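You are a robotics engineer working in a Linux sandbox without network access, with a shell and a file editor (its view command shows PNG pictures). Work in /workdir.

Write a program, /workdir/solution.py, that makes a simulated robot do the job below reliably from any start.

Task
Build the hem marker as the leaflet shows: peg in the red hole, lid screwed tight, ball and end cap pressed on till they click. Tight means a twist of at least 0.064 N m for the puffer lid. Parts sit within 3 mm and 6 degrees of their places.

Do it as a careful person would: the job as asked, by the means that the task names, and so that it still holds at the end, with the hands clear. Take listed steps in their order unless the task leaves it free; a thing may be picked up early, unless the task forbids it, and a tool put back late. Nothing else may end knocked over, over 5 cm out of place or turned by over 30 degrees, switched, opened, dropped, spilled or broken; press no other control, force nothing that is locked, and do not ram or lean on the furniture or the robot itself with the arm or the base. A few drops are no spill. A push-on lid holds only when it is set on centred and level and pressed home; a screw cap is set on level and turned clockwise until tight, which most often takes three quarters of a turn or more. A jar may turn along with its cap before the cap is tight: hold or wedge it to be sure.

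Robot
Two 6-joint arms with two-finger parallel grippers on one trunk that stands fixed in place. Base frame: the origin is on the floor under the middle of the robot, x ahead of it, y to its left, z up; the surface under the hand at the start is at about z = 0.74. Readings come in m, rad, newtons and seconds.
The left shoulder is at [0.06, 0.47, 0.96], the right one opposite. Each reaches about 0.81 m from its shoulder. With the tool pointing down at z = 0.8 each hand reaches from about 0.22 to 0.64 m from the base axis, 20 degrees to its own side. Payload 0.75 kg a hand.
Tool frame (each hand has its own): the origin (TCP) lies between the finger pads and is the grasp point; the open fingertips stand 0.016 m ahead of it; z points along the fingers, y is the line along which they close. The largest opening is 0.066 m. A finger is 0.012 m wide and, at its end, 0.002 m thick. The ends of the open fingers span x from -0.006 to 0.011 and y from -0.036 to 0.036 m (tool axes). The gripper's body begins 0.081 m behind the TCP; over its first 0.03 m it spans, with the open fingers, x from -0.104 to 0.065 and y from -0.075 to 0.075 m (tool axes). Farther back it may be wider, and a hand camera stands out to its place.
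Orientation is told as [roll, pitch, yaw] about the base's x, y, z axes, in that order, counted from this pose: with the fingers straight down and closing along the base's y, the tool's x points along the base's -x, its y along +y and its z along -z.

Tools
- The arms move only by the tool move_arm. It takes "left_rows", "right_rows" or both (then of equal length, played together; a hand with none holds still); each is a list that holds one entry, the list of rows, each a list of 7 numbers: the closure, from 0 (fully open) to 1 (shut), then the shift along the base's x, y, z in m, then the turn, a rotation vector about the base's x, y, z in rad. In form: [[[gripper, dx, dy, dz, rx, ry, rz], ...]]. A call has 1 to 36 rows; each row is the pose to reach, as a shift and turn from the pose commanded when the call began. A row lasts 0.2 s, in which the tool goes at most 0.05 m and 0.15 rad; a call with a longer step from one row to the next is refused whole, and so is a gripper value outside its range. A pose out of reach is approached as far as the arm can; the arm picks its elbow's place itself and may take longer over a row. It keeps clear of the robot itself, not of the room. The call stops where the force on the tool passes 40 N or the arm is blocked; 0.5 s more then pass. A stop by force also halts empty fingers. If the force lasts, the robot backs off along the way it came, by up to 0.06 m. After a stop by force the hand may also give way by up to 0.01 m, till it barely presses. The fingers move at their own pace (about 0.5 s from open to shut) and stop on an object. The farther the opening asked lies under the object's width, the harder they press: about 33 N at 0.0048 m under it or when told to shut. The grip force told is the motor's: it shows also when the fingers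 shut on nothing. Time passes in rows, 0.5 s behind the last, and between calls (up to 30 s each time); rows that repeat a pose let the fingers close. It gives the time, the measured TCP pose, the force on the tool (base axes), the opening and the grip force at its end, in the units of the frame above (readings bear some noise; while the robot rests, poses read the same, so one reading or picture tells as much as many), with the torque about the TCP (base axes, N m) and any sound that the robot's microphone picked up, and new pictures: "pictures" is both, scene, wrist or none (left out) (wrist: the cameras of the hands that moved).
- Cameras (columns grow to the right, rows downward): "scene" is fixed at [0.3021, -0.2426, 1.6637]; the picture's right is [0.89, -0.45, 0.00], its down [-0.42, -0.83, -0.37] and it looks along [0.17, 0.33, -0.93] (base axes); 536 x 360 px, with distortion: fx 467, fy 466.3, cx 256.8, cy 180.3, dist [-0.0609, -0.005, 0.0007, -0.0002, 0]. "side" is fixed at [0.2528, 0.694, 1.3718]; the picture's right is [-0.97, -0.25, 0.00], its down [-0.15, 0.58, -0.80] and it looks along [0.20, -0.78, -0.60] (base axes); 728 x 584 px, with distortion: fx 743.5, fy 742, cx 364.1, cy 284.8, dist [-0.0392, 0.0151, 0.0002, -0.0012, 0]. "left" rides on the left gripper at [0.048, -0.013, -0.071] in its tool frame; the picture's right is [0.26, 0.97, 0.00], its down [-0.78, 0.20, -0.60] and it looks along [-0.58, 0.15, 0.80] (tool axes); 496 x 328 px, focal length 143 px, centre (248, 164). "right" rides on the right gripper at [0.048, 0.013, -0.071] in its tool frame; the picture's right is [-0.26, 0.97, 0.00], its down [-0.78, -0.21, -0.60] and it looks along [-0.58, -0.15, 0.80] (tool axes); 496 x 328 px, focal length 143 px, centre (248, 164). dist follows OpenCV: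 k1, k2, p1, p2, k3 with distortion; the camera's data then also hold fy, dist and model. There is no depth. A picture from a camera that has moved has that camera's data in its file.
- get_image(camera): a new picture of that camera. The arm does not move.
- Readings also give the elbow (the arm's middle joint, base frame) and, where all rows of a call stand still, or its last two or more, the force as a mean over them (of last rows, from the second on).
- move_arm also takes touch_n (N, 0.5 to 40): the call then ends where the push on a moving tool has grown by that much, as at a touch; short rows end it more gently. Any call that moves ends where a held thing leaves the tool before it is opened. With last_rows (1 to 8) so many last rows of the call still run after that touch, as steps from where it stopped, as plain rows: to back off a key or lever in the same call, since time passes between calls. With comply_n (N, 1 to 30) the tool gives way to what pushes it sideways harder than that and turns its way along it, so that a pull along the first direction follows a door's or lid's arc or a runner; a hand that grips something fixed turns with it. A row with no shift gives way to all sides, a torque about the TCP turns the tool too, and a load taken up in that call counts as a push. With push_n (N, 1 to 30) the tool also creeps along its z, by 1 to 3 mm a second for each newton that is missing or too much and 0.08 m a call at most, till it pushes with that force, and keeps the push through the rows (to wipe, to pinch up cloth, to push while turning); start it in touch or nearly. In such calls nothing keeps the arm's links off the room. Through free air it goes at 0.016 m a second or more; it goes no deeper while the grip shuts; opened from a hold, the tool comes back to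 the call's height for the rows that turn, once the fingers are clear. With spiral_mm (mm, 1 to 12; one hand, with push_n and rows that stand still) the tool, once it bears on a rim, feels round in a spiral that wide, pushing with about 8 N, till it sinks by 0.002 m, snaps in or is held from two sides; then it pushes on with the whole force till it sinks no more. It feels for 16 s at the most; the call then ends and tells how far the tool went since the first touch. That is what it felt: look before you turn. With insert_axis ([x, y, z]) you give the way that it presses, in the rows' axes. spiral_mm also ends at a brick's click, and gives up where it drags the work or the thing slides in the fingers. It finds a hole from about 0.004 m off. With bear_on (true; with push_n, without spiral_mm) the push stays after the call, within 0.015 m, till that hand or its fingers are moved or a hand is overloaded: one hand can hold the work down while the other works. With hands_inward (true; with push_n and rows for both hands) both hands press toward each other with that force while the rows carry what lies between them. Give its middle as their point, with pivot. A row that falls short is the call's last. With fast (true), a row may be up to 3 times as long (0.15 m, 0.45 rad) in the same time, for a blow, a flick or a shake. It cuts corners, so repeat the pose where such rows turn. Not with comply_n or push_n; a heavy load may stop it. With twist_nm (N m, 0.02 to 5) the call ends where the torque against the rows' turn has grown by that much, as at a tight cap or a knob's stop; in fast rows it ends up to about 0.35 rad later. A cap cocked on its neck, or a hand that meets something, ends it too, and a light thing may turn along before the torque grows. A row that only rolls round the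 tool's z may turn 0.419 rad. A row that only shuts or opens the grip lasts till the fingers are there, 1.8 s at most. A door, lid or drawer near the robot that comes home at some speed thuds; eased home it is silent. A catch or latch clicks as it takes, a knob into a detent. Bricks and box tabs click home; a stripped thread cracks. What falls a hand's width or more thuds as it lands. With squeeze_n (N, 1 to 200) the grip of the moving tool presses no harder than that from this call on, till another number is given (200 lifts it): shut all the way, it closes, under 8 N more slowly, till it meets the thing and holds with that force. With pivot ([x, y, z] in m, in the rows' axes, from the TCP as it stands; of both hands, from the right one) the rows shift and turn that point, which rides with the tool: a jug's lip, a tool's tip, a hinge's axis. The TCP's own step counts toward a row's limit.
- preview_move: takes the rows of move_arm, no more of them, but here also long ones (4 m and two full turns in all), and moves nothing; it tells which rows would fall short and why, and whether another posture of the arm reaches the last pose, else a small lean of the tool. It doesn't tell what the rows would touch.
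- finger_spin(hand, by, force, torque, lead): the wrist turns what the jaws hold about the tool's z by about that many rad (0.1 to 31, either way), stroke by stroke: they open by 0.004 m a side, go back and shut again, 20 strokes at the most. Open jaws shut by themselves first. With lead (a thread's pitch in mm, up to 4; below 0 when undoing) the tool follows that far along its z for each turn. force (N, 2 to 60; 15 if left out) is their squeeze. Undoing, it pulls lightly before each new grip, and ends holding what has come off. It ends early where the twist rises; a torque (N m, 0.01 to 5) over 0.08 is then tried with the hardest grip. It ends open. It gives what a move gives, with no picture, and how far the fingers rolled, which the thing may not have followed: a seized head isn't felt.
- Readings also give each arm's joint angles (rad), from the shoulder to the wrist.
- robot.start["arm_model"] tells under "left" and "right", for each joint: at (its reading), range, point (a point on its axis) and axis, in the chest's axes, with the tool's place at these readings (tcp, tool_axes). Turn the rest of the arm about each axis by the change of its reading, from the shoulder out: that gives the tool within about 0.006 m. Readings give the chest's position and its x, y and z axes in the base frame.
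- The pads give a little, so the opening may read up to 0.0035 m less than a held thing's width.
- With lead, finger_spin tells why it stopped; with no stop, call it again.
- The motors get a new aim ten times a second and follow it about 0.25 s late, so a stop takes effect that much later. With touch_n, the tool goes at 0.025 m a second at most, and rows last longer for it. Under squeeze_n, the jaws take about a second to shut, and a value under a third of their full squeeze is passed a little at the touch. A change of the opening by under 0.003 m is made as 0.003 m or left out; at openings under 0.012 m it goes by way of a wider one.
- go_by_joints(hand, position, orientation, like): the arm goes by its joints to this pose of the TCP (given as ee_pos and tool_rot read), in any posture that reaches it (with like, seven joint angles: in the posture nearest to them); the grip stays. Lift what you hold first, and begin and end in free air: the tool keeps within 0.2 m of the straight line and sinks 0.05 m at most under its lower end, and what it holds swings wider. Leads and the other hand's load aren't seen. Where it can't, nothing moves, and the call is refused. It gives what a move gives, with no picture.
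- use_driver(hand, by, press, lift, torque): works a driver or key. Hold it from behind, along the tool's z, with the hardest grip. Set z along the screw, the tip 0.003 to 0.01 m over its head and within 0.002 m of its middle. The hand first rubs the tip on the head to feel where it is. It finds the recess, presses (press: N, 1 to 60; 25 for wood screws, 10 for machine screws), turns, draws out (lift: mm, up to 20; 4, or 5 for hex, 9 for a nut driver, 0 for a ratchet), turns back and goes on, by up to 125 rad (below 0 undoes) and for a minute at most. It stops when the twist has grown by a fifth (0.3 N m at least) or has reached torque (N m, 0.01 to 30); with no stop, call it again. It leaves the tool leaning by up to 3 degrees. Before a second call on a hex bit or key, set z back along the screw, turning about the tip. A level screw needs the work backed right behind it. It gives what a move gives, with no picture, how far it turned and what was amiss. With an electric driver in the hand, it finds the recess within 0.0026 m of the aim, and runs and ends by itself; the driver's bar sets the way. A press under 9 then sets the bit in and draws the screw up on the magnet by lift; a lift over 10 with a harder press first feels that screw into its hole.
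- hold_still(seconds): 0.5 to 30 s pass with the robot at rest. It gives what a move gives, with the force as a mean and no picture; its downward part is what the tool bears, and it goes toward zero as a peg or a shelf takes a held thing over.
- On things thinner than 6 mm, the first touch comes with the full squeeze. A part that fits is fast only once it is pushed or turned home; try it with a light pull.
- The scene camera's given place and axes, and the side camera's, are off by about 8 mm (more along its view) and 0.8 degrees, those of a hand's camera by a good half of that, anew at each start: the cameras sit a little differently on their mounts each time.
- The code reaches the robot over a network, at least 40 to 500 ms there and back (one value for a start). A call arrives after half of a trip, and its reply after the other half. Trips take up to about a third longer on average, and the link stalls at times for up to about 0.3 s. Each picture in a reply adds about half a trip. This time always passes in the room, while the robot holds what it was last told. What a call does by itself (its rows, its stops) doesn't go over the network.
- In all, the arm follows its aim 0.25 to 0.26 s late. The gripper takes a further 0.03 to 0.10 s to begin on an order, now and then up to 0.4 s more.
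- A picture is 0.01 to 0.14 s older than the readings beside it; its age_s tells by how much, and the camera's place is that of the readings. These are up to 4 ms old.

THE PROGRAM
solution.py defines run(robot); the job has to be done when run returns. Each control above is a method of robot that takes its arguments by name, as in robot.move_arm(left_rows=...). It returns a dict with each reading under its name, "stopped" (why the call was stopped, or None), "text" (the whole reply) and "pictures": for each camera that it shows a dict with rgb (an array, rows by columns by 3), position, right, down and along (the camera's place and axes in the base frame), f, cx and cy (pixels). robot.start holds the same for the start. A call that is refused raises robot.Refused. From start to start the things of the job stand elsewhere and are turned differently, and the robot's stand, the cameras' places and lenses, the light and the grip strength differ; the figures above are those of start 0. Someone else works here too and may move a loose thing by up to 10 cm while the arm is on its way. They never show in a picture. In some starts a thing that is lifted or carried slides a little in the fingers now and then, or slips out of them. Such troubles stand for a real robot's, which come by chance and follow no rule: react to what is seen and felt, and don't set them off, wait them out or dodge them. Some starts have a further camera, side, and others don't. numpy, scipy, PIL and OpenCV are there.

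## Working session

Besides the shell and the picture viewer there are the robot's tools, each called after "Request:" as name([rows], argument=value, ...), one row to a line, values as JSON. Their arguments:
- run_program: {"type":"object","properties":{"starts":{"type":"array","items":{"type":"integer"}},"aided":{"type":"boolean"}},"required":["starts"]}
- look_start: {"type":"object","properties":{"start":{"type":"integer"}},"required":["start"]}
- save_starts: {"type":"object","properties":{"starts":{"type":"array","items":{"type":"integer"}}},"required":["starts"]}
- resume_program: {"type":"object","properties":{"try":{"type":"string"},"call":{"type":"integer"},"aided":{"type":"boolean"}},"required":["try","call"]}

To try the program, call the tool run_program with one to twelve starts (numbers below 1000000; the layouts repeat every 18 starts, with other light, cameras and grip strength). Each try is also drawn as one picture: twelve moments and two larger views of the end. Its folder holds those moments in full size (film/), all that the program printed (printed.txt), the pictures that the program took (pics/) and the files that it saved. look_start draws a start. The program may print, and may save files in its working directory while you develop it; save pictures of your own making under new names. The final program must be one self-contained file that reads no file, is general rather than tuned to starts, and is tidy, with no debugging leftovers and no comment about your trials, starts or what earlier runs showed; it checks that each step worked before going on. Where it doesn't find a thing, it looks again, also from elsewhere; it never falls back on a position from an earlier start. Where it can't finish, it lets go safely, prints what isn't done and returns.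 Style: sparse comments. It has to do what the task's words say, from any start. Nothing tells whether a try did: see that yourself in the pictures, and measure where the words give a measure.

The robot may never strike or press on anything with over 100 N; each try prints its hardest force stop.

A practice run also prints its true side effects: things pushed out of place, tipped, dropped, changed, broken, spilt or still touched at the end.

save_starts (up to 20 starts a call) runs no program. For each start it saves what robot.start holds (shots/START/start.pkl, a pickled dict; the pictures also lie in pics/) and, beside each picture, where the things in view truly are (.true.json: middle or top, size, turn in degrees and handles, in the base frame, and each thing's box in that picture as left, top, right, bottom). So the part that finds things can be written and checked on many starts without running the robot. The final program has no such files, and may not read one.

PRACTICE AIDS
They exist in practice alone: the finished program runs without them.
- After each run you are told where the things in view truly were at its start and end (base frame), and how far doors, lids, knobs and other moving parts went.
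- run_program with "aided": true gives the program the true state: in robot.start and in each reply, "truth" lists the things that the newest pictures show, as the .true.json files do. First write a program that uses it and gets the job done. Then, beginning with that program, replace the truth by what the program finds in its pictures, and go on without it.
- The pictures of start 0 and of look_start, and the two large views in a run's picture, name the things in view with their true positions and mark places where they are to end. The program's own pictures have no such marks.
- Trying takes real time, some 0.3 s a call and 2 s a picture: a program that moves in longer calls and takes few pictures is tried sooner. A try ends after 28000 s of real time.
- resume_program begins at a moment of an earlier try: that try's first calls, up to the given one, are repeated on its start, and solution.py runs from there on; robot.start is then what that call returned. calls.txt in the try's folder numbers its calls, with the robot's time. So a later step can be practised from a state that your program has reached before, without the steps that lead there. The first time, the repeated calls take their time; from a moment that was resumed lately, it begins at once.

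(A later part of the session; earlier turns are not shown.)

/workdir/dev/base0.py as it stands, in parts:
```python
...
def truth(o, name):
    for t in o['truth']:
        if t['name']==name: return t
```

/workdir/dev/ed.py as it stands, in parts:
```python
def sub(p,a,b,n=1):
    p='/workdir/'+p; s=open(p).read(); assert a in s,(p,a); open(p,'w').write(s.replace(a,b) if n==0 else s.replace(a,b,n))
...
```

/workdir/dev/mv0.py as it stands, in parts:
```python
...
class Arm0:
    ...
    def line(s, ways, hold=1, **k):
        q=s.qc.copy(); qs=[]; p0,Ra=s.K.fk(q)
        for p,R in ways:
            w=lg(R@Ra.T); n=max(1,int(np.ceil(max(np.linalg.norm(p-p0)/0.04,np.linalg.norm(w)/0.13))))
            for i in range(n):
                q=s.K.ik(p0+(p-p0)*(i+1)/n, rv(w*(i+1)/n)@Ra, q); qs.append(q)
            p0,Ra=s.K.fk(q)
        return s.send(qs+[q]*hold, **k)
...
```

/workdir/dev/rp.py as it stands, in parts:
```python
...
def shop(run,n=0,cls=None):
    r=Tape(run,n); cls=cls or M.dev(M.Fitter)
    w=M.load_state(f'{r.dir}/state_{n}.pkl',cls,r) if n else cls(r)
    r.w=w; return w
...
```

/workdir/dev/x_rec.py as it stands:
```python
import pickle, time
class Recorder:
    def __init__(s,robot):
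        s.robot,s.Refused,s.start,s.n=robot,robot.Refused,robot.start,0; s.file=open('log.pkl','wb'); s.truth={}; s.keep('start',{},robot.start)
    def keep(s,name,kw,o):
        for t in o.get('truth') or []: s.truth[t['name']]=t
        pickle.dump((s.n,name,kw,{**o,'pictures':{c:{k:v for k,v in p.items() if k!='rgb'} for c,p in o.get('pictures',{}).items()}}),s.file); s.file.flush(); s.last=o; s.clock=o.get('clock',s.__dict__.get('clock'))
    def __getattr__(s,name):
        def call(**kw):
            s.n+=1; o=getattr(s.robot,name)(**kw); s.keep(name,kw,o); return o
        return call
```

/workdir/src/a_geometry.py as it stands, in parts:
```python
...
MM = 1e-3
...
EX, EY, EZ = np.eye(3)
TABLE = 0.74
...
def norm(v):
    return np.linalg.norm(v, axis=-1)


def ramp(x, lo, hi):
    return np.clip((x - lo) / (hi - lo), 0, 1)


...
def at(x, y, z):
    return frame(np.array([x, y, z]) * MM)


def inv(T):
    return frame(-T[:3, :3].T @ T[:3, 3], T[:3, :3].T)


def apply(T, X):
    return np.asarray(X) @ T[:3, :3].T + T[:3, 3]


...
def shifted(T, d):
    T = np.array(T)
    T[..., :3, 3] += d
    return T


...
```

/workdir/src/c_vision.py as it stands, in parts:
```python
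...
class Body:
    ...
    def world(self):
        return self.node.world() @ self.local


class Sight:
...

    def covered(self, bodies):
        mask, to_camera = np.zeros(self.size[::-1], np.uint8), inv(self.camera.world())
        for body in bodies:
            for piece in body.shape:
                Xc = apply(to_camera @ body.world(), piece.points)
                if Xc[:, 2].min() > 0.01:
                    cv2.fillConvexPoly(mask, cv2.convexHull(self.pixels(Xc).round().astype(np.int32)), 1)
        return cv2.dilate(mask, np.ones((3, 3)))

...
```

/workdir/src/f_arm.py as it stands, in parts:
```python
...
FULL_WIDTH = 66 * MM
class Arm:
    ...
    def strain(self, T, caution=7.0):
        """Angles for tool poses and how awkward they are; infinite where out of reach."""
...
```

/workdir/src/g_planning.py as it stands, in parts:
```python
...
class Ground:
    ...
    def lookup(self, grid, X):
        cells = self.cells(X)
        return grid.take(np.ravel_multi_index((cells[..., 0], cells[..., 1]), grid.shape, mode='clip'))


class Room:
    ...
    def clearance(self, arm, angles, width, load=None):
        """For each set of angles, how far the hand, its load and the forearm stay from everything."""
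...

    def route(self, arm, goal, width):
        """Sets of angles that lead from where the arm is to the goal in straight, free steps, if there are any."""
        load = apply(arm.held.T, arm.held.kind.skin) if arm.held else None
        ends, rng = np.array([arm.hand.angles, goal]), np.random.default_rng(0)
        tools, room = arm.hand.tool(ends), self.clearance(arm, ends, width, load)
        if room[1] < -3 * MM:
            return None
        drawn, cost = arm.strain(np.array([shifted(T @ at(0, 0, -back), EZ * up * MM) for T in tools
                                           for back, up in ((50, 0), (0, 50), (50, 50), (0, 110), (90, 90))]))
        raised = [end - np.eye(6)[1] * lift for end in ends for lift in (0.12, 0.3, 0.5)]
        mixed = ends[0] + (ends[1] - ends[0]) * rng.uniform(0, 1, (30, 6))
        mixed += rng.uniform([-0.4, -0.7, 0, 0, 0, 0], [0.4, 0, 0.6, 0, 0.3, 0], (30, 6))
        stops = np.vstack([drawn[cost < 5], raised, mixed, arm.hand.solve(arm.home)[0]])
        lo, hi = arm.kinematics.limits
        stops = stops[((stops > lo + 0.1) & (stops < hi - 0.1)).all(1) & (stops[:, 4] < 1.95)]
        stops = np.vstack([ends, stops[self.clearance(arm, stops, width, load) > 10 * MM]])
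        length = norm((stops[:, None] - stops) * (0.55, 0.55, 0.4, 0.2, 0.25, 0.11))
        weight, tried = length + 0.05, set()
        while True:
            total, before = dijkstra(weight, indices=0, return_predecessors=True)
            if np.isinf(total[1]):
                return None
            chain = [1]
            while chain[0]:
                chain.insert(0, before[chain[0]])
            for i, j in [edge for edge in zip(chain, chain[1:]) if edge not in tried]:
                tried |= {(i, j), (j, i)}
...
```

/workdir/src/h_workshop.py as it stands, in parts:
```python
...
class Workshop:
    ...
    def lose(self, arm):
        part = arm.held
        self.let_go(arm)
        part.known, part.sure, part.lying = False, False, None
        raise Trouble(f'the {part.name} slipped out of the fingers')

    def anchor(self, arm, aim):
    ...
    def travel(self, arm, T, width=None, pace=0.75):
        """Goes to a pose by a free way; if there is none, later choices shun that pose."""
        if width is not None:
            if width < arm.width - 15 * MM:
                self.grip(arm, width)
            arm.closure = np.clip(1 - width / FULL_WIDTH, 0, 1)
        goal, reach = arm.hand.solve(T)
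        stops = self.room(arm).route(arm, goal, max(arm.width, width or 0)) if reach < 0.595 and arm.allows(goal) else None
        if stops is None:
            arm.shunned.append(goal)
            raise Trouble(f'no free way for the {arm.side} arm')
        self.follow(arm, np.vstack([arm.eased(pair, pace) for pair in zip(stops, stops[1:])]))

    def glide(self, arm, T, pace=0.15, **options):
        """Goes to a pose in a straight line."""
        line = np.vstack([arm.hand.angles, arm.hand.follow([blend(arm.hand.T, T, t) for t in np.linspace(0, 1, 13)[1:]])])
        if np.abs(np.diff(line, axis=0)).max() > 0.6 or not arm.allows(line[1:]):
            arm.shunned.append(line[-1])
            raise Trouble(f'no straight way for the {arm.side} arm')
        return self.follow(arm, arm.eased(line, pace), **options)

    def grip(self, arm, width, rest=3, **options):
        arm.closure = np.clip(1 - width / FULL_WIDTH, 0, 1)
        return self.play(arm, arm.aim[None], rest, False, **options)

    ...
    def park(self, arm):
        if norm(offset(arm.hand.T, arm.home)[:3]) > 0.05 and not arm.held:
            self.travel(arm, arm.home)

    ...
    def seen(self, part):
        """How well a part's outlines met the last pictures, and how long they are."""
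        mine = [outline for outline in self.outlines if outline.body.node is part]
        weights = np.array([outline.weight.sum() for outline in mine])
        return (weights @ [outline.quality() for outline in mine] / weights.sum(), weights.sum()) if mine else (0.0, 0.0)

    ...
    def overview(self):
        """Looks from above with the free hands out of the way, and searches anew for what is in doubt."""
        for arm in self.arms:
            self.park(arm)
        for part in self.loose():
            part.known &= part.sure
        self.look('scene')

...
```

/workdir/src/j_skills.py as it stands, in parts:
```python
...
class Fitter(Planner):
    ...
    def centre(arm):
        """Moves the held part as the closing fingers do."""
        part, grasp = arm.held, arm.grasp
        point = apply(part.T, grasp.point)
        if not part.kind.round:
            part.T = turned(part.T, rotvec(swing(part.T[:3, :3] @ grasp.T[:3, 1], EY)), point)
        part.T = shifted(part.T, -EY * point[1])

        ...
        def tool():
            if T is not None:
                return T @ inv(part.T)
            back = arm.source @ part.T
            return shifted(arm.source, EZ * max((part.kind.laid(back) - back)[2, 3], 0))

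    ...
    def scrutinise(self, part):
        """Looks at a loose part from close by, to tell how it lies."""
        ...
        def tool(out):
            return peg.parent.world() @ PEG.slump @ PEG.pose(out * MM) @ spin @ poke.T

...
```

View /workdir/v/a.png

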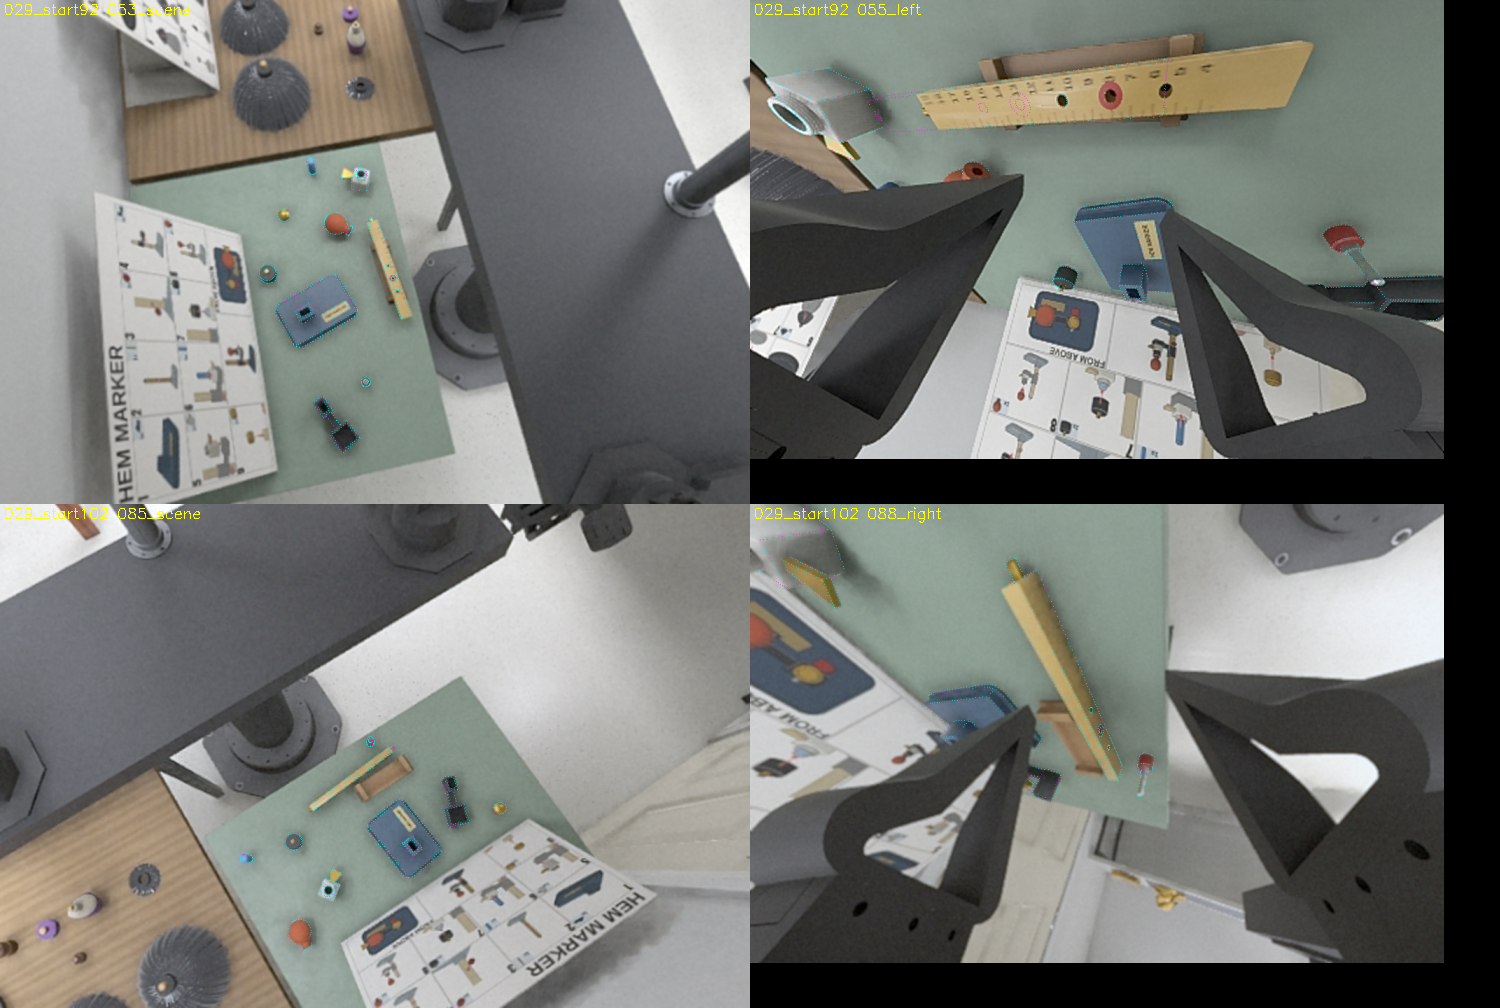

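```bash
cd /workdir/dev; cat > t9.py <<'E'
from rp import *
np.set_printoptions(precision=2)
w=shop('029_start92',50); rule=w.parts['rule']
def show(t): print(t,'known',rule.known,'c',rule.centre()*1e3,'z',rule.world()[:3,2],'y',rule.world()[:3,1],'seen %.2f/%d'%w.seen(rule) if w.outlines else '', 'sd',np.sqrt(np.diag(w.belief.cover)[rule.slot])*[1e3,1e3,1e3,57,57,57])
of=w.find
def find(p):
    r=of(p); show('find '+p.name); return r
w.find=find
ot=w.trials
def trials(p,poses):
    r=ot(p,poses); print('  trials',len(poses),[('%.2f'%s,(apply(T,p.kind.bulk.centre)*1e3).round(),T[:3,2].round(1)) for s,T in r]); return r
w.trials=trials
orf=w.refit
def refit(): orf(); show('refit')
w.refit=refit
w.setbacks=1
w.overview(); show('overview'); print(w.robot.truth['marker rule'])
w.scrutinise(rule); show('close')
E
python3 t9.py 2>&1 | cut -c1-420
```

```text
51 anchor [ 0.57 -0.53  0.15] None
refit known False c [327.4    1.55 790.27] z [ 0.09 -1.    0.  ] y [ 0.01  0.   -1.  ] seen 0.00/0 sd [2.85 5.18 2.58 2.99 1.06 1.01]
  trials 6 [('0.31', array([331., -50., 760.]), array([-0.1,  1. ,  0. ]))]
  trials 9 [('0.42', array([329., -55., 746.]), array([ 0.1, -1. ,  0. ])), ('0.39', array([329., -54., 746.]), array([-0.2,  1. ,  0. ])), ('0.38', array([329., -55., 746.]), array([-0.2,  1. ,  0. ])), ('0.35', array([327., -54., 750.]), array([-0.2,  1. ,  0. ]))]
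refit known True c [323.78  -4.1  746.12] z [ 0.11 -0.99  0.03] y [-0.04 -0.04 -1.  ] seen 0.94/106 sd [2.32 3.55 2.33 1.82 0.45 2.49]
refit known True c [324.69   6.61 759.73] z [-0.11  0.99 -0.  ] y [-0.05 -0.01 -1.  ] seen 0.86/138 sd [2.44 3.42 2.41 1.93 0.45 2.38]
refit known True c [323.42  -1.77 745.69] z [-0.1   0.99  0.03] y [-0.05  0.03 -1.  ] seen 0.77/108 sd [2.47 3.93 2.64 2.22 0.47 2.5 ]
refit known True c [322.02  -2.23 749.92] z [-0.11  0.99  0.02] y [0.99 0.11 0.03] seen 0.58/98 sd [3.89 2.68 2.58 0.69 2.21 2.66]
find rule known True c [328.91 -54.57 745.8 ] z [ 0.14 -0.99  0.  ] y [ 0. -0. -1.] seen 0.61/98 sd [29.    5.23 25.    2.99  8.5   2.99]
refit known True c [323.78  -4.1  746.12] z [ 0.11 -0.99  0.03] y [-0.04 -0.04 -1.  ] seen 0.94/106 sd [2.32 3.55 2.33 1.82 0.45 2.49]
53 look s foo 0.86/256 rul 0.94/106 peg 1.00/22 sli 0.78/129 puf 0.84/77 lid 0.99/32 bal 0.93/33
overview known True c [323.78  -4.1  746.12] z [ 0.11 -0.99  0.03] y [-0.04 -0.04 -1.  ] seen 0.94/106 sd [2.32 3.55 2.33 1.82 0.45 2.49]
{'name': 'marker rule', 'centre': [0.327, 0.001, 0.76], 'size': [0.02, 0.012, 0.198], 'yaw': -173.0, 'tilt': 90, 'foot_top_z': [0.754, 0.766]}
refit known True c [323.8   -4.15 746.04] z [ 0.11 -0.99  0.03] y [-0.04 -0.04 -1.  ] seen 0.18/287 sd [2.31 3.55 2.33 1.82 0.45 2.49]
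refit known False c [323.69  -4.13 746.13] z [ 0.11 -0.99  0.03] y [-0.04 -0.04 -1.  ] seen 0.00/0 sd [2.31 3.55 2.33 1.82 0.45 2.49]
  trials 6 [('0.25', array([316.,  86., 760.]), array([-0.1,  1. ,  0. ])), ('0.31', array([335., -79., 760.]), array([ 0.1, -1. ,  0. ])), ('0.32', array([334., -73., 760.]), array([-0.1,  1. ,  0. ])), ('0.23', array([318.,  68., 760.]), array([ 0.1, -1. ,  0. ])), ('0.28', array([333., -59., 760.]), array([-0.1,  1. ,  0. ])), ('0.36', array([330.,  -3., 746.]), array([ 0.1, -1. ,  0. ]))]
  trials 9 [('0.25', array([316.,  86., 760.]), array([-0.1,  1. ,  0. ])), ('0.31', array([335., -79., 760.]), array([ 0.1, -1. ,  0. ])), ('0.32', array([334., -73., 760.]), array([-0.1,  1. ,  0. ])), ('0.31', array([322.,  79., 746.]), array([-0.1,  1. ,  0. ])), ('0.35', array([338., -82., 746.]), array([ 0.1, -1. ,  0. ])), ('0.24', array([323.,  69., 746.]), array([ 0.1, -1. ,  0. ])), ('0.16', array([334., -6
refit known True c [330.77 -10.93 746.25] z [ 0.09 -0.99  0.05] y [-0.03 -0.05 -1.  ] seen 0.56/253 sd [2.21 1.2  2.22 0.36 0.35 1.17]
refit known True c [333.25 -71.31 760.84] z [-0.11  0.99  0.05] y [-0.01  0.05 -1.  ] seen 0.47/306 sd [2.53 0.84 2.27 0.58 0.35 0.84]
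refit known True c [331.06 -49.   759.28] z [ 0.12 -0.99 -0.04] y [-0.01  0.04 -1.  ] seen 0.54/329 sd [2.18 0.96 2.21 0.36 0.33 0.74]
refit known True c [328.25 -14.74 760.07] z [-0.12  0.99  0.11] y [ 0.03  0.12 -0.99] seen 0.55/320 sd [2.37 1.38 2.23 0.62 0.33 0.84]
find rule known True c [334.78 -79.18 759.8 ] z [ 0.1  -0.99  0.  ] y [ 0. -0. -1.] seen 0.00/320 sd [29.    5.23 25.    2.99  8.5   2.99]
refit known True c [331.06 -49.   759.28] z [ 0.12 -0.99 -0.04] y [-0.01  0.04 -1.  ] seen 0.54/329 sd [2.18 0.96 2.21 0.36 0.33 0.74]
55 look l foo 0.95/258 rul 0.54/329 peg 0.93/89 sli 1.00/110 puf 0.93/251 lid 1.00/41 bal 1.00/18
  trials 6 [('0.25', array([316.,  86., 760.]), array([-0.1,  1. ,  0. ])), ('0.31', array([335., -79., 760.]), array([ 0.1, -1. ,  0. ])), ('0.31', array([334., -73., 760.]), array([-0.1,  1. ,  0. ])), ('0.23', array([318.,  67., 760.]), array([ 0.1, -1. ,  0. ])), ('0.28', array([333., -60., 760.]), array([-0.1,  1. ,  0. ])), ('0.33', array([332., -50., 759.]), array([ 0.1, -1. , -0. ]))]
  trials 9 [('0.25', array([316.,  86., 760.]), array([-0.1,  1. ,  0. ])), ('0.31', array([335., -79., 760.]), array([ 0.1, -1. ,  0. ])), ('0.31', array([334., -73., 760.]), array([-0.1,  1. ,  0. ])), ('0.31', array([321.,  79., 746.]), array([-0.1,  1. ,  0. ])), ('0.35', array([338., -82., 746.]), array([ 0.1, -1. ,  0. ])), ('0.21', array([322.,  76., 746.]), array([ 0.1, -1. ,  0. ])), ('0.16', array([334., -7
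refit known True c [328.99 -19.88 757.89] z [ 0.13 -0.98 -0.14] y [ 0.03  0.15 -0.99] seen 0.64/313 sd [2.16 1.01 2.19 0.28 0.33 0.84]
refit known True c [331.04 -49.21 759.35] z [ 0.11 -0.99 -0.04] y [-0.01  0.04 -1.  ] seen 0.51/329 sd [2.17 0.99 2.2  0.36 0.33 0.78]
refit known True c [329.95 -42.6  762.04] z [-0.12  0.99  0.09] y [-0.01  0.09 -1.  ] seen 0.50/328 sd [2.44 0.64 2.19 0.4  0.33 0.74]
refit known True c [327.93 -15.67 760.32] z [-0.13  0.98  0.15] y [ 0.06  0.16 -0.99] seen 0.53/319 sd [2.35 0.9  2.15 0.47 0.32 0.81]
find rule known True c [331.06 -49.   759.28] z [ 0.12 -0.99 -0.04] y [-0.01  0.04 -1.  ] seen 0.00/319 sd [8.8  1.   5.46 0.37 3.99 0.76]
refit known True c [327.32 -15.22 759.15] z [ 0.12 -0.99 -0.03] y [-0.01  0.03 -1.  ] seen 0.62/320 sd [2.18 0.74 2.23 0.31 0.33 0.51]
55 CLOSEUP rule m0.52/329 [ -1.01 -18.63  46.08  -3.99  -0.38   1.95] rul [327   1 760] y-173 t90
close known True c [331.06 -49.   759.28] z [ 0.12 -0.99 -0.04] y [-0.01  0.04 -1.  ] seen 0.54/329 sd [2.18 0.96 2.21 0.36 0.33 0.74]
```

```bash
cd /workdir; for f in $(grep -l "PUT rule" runs/02[4-9]*/dev.txt); do echo "== $f"; grep -A7 "PUT rule" $f | grep -v STATE | sed -E 's/  +/ /g' | cut -c1-130 | head -7; done | head -60
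```

```text
== runs/024_start36/dev.txt
127 PUT rule [643. 268.3 759.8] up [ 0. -1. 0.]
129 look l foo 0.94/71 rul 0.96/201 peg 0.96/33 sli 0.92/251 cap 0.88/42
133 look l foo 0.97/73 rul 0.99/182 peg 0.91/44 sli 0.91/180 cap 0.85/37
136 look s foo 0.90/266 rul 0.98/134 peg 0.75/25 sli 0.87/127 puf 0.85/90 car 0.87/15 lid 0.98/35 bal 0.99/33
136 PICK rule left z [ 0.1 0.1 -1. ] at [641.5 268.8 745.8] t 350 cpu 51
139 look l foo 0.96/82 rul 0.98/187 peg 0.90/55 sli 0.96/191 cap 0.83/37
141 look l foo 0.97/59 rul 0.99/202 peg 0.91/64 sli 0.99/181 cap 0.84/46
== runs/024_start45/dev.txt
78 PUT rule [406.2 137.3 759.8] up [ 0. -1. 0.]
81 look l foo 0.90/297 rul 0.96/195 peg 0.89/144 sli 0.97/464
85 look l foo 0.87/530 rul 1.00/244 peg 0.86/111 sli 0.93/591
87 look s foo 0.92/301 rul 0.97/158 peg 0.93/28 sli 0.83/148 puf 0.89/100 lid 0.97/39 bal 1.00/40 cap 0.77/16
87 PICK rule left z [-0.1 -0.1 -1. ] at [405.1 137.3 745.8] t 209 cpu 31
89 look l foo 0.93/659 rul 0.99/256 peg 0.94/56 sli 0.96/507
91 look l foo 0.96/457 rul 1.00/270 peg 0.91/81 sli 0.99/523
== runs/026_start54/dev.txt
117 PUT rule [609.1 240.9 759.8] up [ 0. -1. 0.]
119 look l foo 0.90/179 rul 0.93/254 peg 0.84/17 sli 0.86/367 car 0.89/16 bal 0.62/54 cap 0.78/59
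123 look l foo 0.94/175 rul 0.99/263 peg 0.81/47 sli 0.87/296 bal 0.94/15 cap 0.81/50
126 look s foo 0.95/302 rul 0.90/156 peg 0.83/28 sli 0.92/140 puf 0.88/103 car 0.81/16 lid 0.98/40 bal 0.91/42 cap 0.94/16
126 PICK rule left z [ 0.3 0.2 -1. ] at [608.2 242.6 745.8] t 292 cpu 40
128 look l foo 0.87/607 rul 0.98/251 sli 0.89/157
130 look l foo 0.81/525 rul 0.98/246 sli 0.84/144
== runs/026_start58/dev.txt
77 PUT rule [612.8 302.3 759.8] up [ 0. -1. 0.]
79 look l foo 0.92/205 rul 0.89/232 peg 0.81/80
83 look l foo 0.94/212 rul 0.96/247 peg 0.92/74
85 look s foo 0.94/289 rul 0.87/163 peg 0.78/28 sli 0.83/142 puf 0.78/101 lid 1.00/34 bal 0.99/38 cap 0.96/16
85 PICK rule left z [ 0.1 0. -1. ] at [612. 303.8 745.8] t 195 cpu 28
88 look l foo 0.92/211 rul 0.99/249 peg 0.96/78 sli 0.84/229 car 0.85/41 bal 0.85/68
90 look l foo 0.97/185 rul 0.97/258 peg 0.95/94 sli 0.81/243 car 0.58/19 bal 0.78/51
== runs/028_start72/dev.txt
95 PUT rule [632.8 265.4 759.8] up [ 0. -1. 0.]
97 look l foo 0.97/96 rul 0.90/183 sli 0.98/377 cap 0.86/45
101 look l foo 0.97/113 rul 0.98/250 sli 0.98/294 cap 0.82/39
104 look s foo 0.97/268 rul 0.98/141 peg 0.92/23 sli 0.81/130 puf 0.90/89 car 0.88/15 lid 0.98/34 bal 0.87/36
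104 PICK rule left z [ 0.1 0.1 -1. ] at [629.9 268.7 745.8] t 266 cpu 32
106 look l foo 0.94/140 rul 0.92/252 sli 0.91/264 cap 0.88/42
108 look l foo 0.96/118 rul 0.87/252 sli 0.92/230 cap 0.90/50
== runs/028_start75/dev.txt
43 PUT rule [ 350.8 -181.9 759.8] up [ 0. -1. 0.]
44 anchor [-0.6 -0.5 -0.7] None
48 look r foo 0.93/117 rul 0.99/207 bal 1.00/68
52 look r foo 0.92/152 rul 0.99/191 sli 0.96/33 bal 1.00/69 cap 0.97/30
54 look s foo 0.93/244 rul 0.86/136 peg 0.96/21 sli 0.90/113 puf 0.91/74 lid 1.00/30 bal 0.87/34
55 look s foo 0.94/244 rul 0.90/136 peg 0.95/21 sli 0.89/113 puf 0.91/74 lid 1.00/30 bal 0.87/34
== runs/028_start90/dev.txt
155 PUT rule [432.1 140.4 759.8] up [ 0. -1. 0.]
159 look l foo 0.87/349 rul 0.97/207 sli 0.92/293 puf 0.95/187 car 1.00/29 lid 0.96/16 bal 0.88/70 cap 0.89/37
163 look l foo 0.91/393 rul 0.98/209 peg 0.90/71 sli 0.95/361 puf 0.96/180 car 1.00/27 bal 0.89/68 cap 0.90/39
166 look s foo 0.89/269 rul 0.73/143 peg 0.77/24 sli 0.89/128 puf 0.82/90 car 0.83/15 lid 0.94/34 bal 0.87/37
168 look l rul 0.99/304 peg 0.86/105 sli 0.95/214 cap 0.77/25
168 CLOSEUP rule m0.98/304 [-0. 0. 0.1 -0. 0. -0. ] rul [532 165 746] y-77 t90
168 PICK rule left z [-0.1 -0. -1. ] at [430.4 146.1 745.8] t 405 cpu 58
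== runs/029_start81/dev.txt
65 PUT rule [406.2 137.3 759.8] up [ 0. -1. 0.]
68 look l foo 0.74/148 rul 1.00/208 peg 0.81/129 sli 0.85/555
72 look l foo 0.68/257 rul 0.23/186 peg 0.83/100 sli 0.90/554
74 look s foo 0.97/307 rul 0.99/160 peg 0.98/28 sli 0.89/149 puf 0.94/100 lid 0.95/39 bal 0.97/40 cap 0.90/16
```

```bash
cd /workdir; sed -n 1,140p src/a_geometry.py
```

```text
"""Builds the hem marker: rule, peg, slider, puffer, cartridge, lid, ball and end cap, in the leaflet's order.

Models of the parts are fitted to the pictures together with the faults of the arms and cameras. One hand fits each
part while the other watches, and each step is checked by sight, sound or twist before the next begins.
"""
from contextlib import suppress

import cv2
import numpy as np
from scipy.ndimage import distance_transform_edt
from scipy.sparse.csgraph import dijkstra
from scipy.spatial import ConvexHull

cv2.setNumThreads(1)

MM = 1e-3
DEG = np.pi / 180
EX, EY, EZ = np.eye(3)
TABLE = 0.74


class Trouble(Exception):
    pass


# ---------------------------------------------------------------- geometry

def unit(v):
    return np.asarray(v, float) / np.linalg.norm(v)


def norm(v):
    return np.linalg.norm(v, axis=-1)


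def ramp(x, lo, hi):
    return np.clip((x - lo) / (hi - lo), 0, 1)


def thinned(points, spacing):
    """The indices of one point for each cell of a grid."""
    return np.unique(np.floor(points / spacing), axis=0, return_index=True)[1]


def skew(v):
    return np.array([[0, -v[2], v[1]], [v[2], 0, -v[0]], [-v[1], v[0], 0]])


def turn(v):
    return cv2.Rodrigues(np.asarray(v, float))[0]


def rotvec(R):
    v = np.array([R[2, 1] - R[1, 2], R[0, 2] - R[2, 0], R[1, 0] - R[0, 1]]) / 2
    s, c = np.linalg.norm(v), (R[0, 0] + R[1, 1] + R[2, 2] - 1) / 2
    if c < -0.999:
        return cv2.Rodrigues(np.ascontiguousarray(R))[0].ravel()
    return v * (np.arctan2(s, c) / s) if s > 1e-9 else v


def frame(p=(0, 0, 0), R=None):
    T = np.eye(4)
    T[:3, 3] = p
    if R is not None:
        T[:3, :3] = R
    return T


def about(axis, angle):
    """Poses that turn by each angle about a coordinate axis."""
    angle = np.asarray(angle, float)
    T = np.zeros(angle.shape + (4, 4))
    i, j = (axis + 1) % 3, (axis + 2) % 3
    T[..., axis, axis] = T[..., 3, 3] = 1
    T[..., i, i] = T[..., j, j] = np.cos(angle)
    T[..., j, i] = np.sin(angle)
    T[..., i, j] = -T[..., j, i]
    return T


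def at(x, y, z):
    return frame(np.array([x, y, z]) * MM)


def inv(T):
    return frame(-T[:3, :3].T @ T[:3, 3], T[:3, :3].T)


def apply(T, X):
    return np.asarray(X) @ T[:3, :3].T + T[:3, 3]


def nudge(T, xi):
    return T @ frame(xi[:3], turn(xi[3:]))


def gap(A, B):
    D = inv(A) @ B
    return np.r_[D[:3, 3], rotvec(D[:3, :3])]


def offset(A, B):
    """The shift and turn from A to B in the base's axes."""
    return np.r_[B[:3, 3] - A[:3, 3], rotvec(B[:3, :3] @ A[:3, :3].T)]


def blend(A, B, t):
    return nudge(A, gap(A, B) * t)


def shifted(T, d):
    T = np.array(T)
    T[..., :3, 3] += d
    return T


def turned(T, v, pivot):
    R = turn(v)
    return frame(pivot - R @ pivot, R) @ T


def heading(v):
    return np.arctan2(v[1], v[0])


def wrap(a):
    return (a + np.pi) % (2 * np.pi) - np.pi


def swing(a, b):
    """The smallest rotation that takes direction a to direction b."""
    n = np.cross(a, b)
    s = np.linalg.norm(n)
    if s < 1e-9:
        return np.eye(3) if a @ b > 0 else turn(np.pi * unit(np.cross(a, np.roll(a, 1) + (0.1, 0.2, 0.3))))
    return turn(n / s * np.arctan2(s, a @ b))


class Solid:
    """A convex piece of a shape."""
```

```bash
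cd /workdir; cp -r src old/src_029; cd dev; python3 - <<'E'
from ed import *
# 1 fingers only move where they are clear
sub('src/h_workshop.py',"""        if width is not None:
            if width < arm.width - 15 * MM:
                self.grip(arm, width)
            arm.closure = np.clip(1 - width / FULL_WIDTH, 0, 1)
        goal, reach""","""        if width is not None:
            self.spread(arm, width)
        goal, reach""")
sub('src/h_workshop.py','''    def glide(self, arm, T, pace=0.15''','''    def spread(self, arm, width):
        """Sets the opening of empty fingers, after moving away if they would meet something."""
        room = self.room(arm).clearance(arm, np.tile(arm.hand.angles, (9, 1)), np.linspace(arm.width, width, 9))
        if room.min() < min(room[0] - 2 * MM, 6 * MM):
            self.park(arm)
        if width < arm.width - 15 * MM:
            self.grip(arm, width)
        arm.closure = np.clip(1 - width / FULL_WIDTH, 0, 1)

    def glide(self, arm, T, pace=0.15''')
# 2 a part that hangs on by a thin end
sub('src/h_workshop.py',"""        part.known, part.sure, part.lying = False, False, None
        raise""","""        part.known, part.sure, part.lying = False, False, None
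        self.grip(arm, arm.grasp.width)
        raise""")
# 3 loads stay over the table
sub('src/g_planning.py',"""        drawn, cost = arm.strain(np.array([shifted(T @ at(0, 0, -back), EZ * up * MM) for T in tools
                                           for back, up in ((50, 0), (0, 50), (50, 50), (0, 110), (90, 90))]))
""","""        line = arm.hand.tool(np.linspace(*ends, 7)[1:-1])
        line[:, :3, 3] = np.linspace(*tools[:, :3, 3], 7)[1:-1]
        drawn = [shifted(T @ at(0, 0, -back), EZ * up * MM) for T in tools
                 for back, up in ((50, 0), (0, 50), (50, 50), (0, 110), (90, 90))]
        drawn, cost = arm.strain(np.vstack([drawn] + [shifted(line, EZ * up * MM) for up in (10, 50, 100)]))
""")
sub('src/g_planning.py',"""        weight, tried = length + 0.05, set()
""","""        weight, tried = length + 0.05 + (self.hazard(arm, stops) if arm.held else 0), set()
""")
sub('src/g_planning.py','''    def route(self, arm, goal, width):''','''    def hazard(self, arm, stops):
        """What speaks against carrying a load between any two sets of angles: its way, its height, the table's edge."""
        spots = arm.hand.tool(np.linspace(stops[:, None], stops, 8))[..., :3, 3]
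        risk = 1 + 12 * ramp(self.ground.lookup(self.ground.inset, spots), 0.07, 0) + 3 * ramp(spots[..., 2] - TABLE, 0.06, 0.3)
        return (norm(np.diff(spots, axis=0)) * (risk[1:] + risk[:-1]) / 2).sum(0)

    def route(self, arm, goal, width):''')
# 4 parts that lie on other things
sub('src/c_vision.py','''    def covered(self, bodies):
        mask, to_camera = np.zeros(self.size[::-1], np.uint8), inv(self.camera.world())
        for body in bodies:
            for piece in body.shape:
                Xc = apply(to_camera @ body.world(), piece.points)
                if Xc[:, 2].min() > 0.01:
''','''    def covered(self, bodies, above=0.0):
        mask, to_camera = np.zeros(self.size[::-1], np.uint8), inv(self.camera.world())
        for body in bodies:
            for piece in body.shape:
                X = apply(body.world(), piece.points)
                Xc = apply(to_camera, X)
                if Xc[:, 2].min() > 0.01 and (X[:, 2].max() > above or body.node not in LEDGES):
''')
E
grep -n "rests\[" ../src/*.py; grep -n "unexplained" ../src/*.py; grep -n "kind.grasps" ../src/*.py
```

```text
../src/b_shapes.py:183:    foot.rests = foot.rests[:1]
../src/e_belief.py:77:        self.name, self.kind, self.lying, self.proof = name, kind, kind.rests[0], 0.0
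../src/h_workshop.py:386:        for rests, handicap in ([part.kind.rests[0] if part.lying is None else part.lying], 0), (part.kind.rests, 0.1):
../src/j_skills.py:172:            part.lying, part.sure = part.kind.rests[0], False
../src/c_vision.py:62:    def unexplained(self):
../src/c_vision.py:107:        bare = rgb[v, u][self.unexplained()[v, u] > 0]
../src/h_workshop.py:211:        """How well its outlines met the last pictures, less for patches of its colour that it leaves unexplained."""
../src/h_workshop.py:216:            spill, area = spill + (view.like(part.kind.colour) * view.unexplained())[near].sum(), area + own.sum()
../src/h_workshop.py:336:        top = self.ground.seen(view, view.like(kind.colour) * view.unexplained(), middle[2] - TABLE) * self.ground.top
../src/h_workshop.py:130:        found = [Body(part.kind.shape, part, fitted=bool(part.kind.grasps)) for part in self.parts.values() if part.placed()]
../src/i_choices.py:113:            count = max(12000 // (len(kind.alike(rest)) * len(kind.grasps)), 14) * min(1 + self.setbacks, 3)
../src/i_choices.py:127:        handle = {arm: np.vstack([self.pick_costs(arm, part, poses, part.kind.grasps).min(1) for poses in groups])
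../src/i_choices.py:135:        return {arm: self.fit_costs(arm, mate, self.parts[mate.name].kind.grasps)[0].min(0) for arm in self.arms}
../src/i_choices.py:141:        picks, fits = {arm: self.pick_costs(arm, part, poses, part.kind.grasps) for arm in self.arms}, self.finishing(mate)
../src/i_choices.py:147:        return total.min(), arm, poses[k], part.kind.grasps[g]
../src/i_choices.py:165:                grasps = [g for g in part.kind.grasps
../src/i_choices.py:173:                total += min(self.choose_stroke(part.kind.grasps[::2])[0], 25)
../src/i_choices.py:184:        grasps = [g for g in foot.kind.grasps if g.T[2, 2] < -0.45 and all(
../src/j_skills.py:193:        cost, arm, spin, grasp = self.choose_touch(mate, part.kind.grasps)
../src/k_fitting.py:156:        cost, self.arm, self.grasp, self.start, self.span = shop.choose_stroke(self.lid.kind.grasps)
```

```bash
cd /workdir && ls && ls src dev runs old && wc -l src/*.py
```

```text
dev
old
pics
runs
shots
solution.py
src
start0
v
dev:
base0.py
build.py
calls.py
drift.py
dry.py
ed.py
fake.py
finger.pkl
fitfinger.py
fitparts.py
fric.py
fric2.py
fric3.py
fric4.py
hands.pkl
hands.py
hands2.py
hd.pkl
hull.py
jumps.py
kin0.py
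kp.py
lg.sh
lib.py
multi.py
mv0.py
oor.py
params.py
parts.pkl
pegs.py
q1.py
q2.py
q3.py
q4.py
r1.py
r_face.py
r_free.py
r_match.py
r_peg.py
r_rest.py
r_survey.py
reachmap.py
rests.py
rp.py
servo.py
sheet.py
show.py
t.py
t1.py
t2.py
t3.py
t4.py
t5.py
t6.py
t7.py
t8.py
t9.py
t_survey.py
topdown.py
tri.py
truth.py
x_collect.py
x_dev.py
x_drop.py
x_exp.py
x_fric.py
x_prev.py
x_rec.py
x_rep.py
x_servo.py
x_try.py

old:
c_vision_v1.py
solution_final_a.py
src_024
src_026
src_029

runs:
002_start3
003_start0
004_start0
005_start11
005_start5
005_start6
006_start5
006_start6
007_start0
007_start1
007_start2
007_start4
008_start1
008_start4
009_start1
010_start1
011_start1
011_start4
012_start0
012_start1
012_start2
012_start3
012_start4
012_start5
012_start6
012_start7
012_start8
013_start13
013_start6
014_start13
014_start6
015_start1
015_start13
016_start13
017_start13
018_start13
019_start13
020_start13
021_start13
022_start13
023_start19
023_start20
023_start21
023_start22
023_start23
023_start24
023_start25
023_start26
023_start28
023_start29
023_start30
023_start31
024_start36
024_start37
024_start38
024_start39
024_start40
024_start41
024_start42
024_start45
024_start47
024_start48
024_start50
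024_start53
025_start40
026_start54
026_start55
026_start56
026_start58
026_start61
026_start62
026_start64
026_start66
026_start67
026_start69
026_start70
026_start71
027_start72
027_start73
027_start74
027_start75
027_start76
027_start77
027_start78
027_start79
027_start80
027_start81
027_start82
027_start83
028_start72
028_start75
028_start77
028_start81
028_start84
028_start85
028_start86
028_start87
028_start88
028_start89
028_start90
028_start95
029_start100
029_start101
029_start102
029_start81
029_start90
029_start91
029_start92
029_start93
029_start94
029_start96
029_start97
029_start98

src:
a_geometry.py
b_shapes.py
c_vision.py
d_kinematics.py
e_belief.py
f_arm.py
g_planning.py
h_workshop.py
i_choices.py
j_skills.py
k_fitting.py
   249 src/a_geometry.py
   186 src/b_shapes.py
   257 src/c_vision.py
    91 src/d_kinematics.py
   230 src/e_belief.py
   121 src/f_arm.py
   137 src/g_planning.py
   414 src/h_workshop.py
   283 src/i_choices.py
   280 src/j_skills.py
   238 src/k_fitting.py
  2486 total
```

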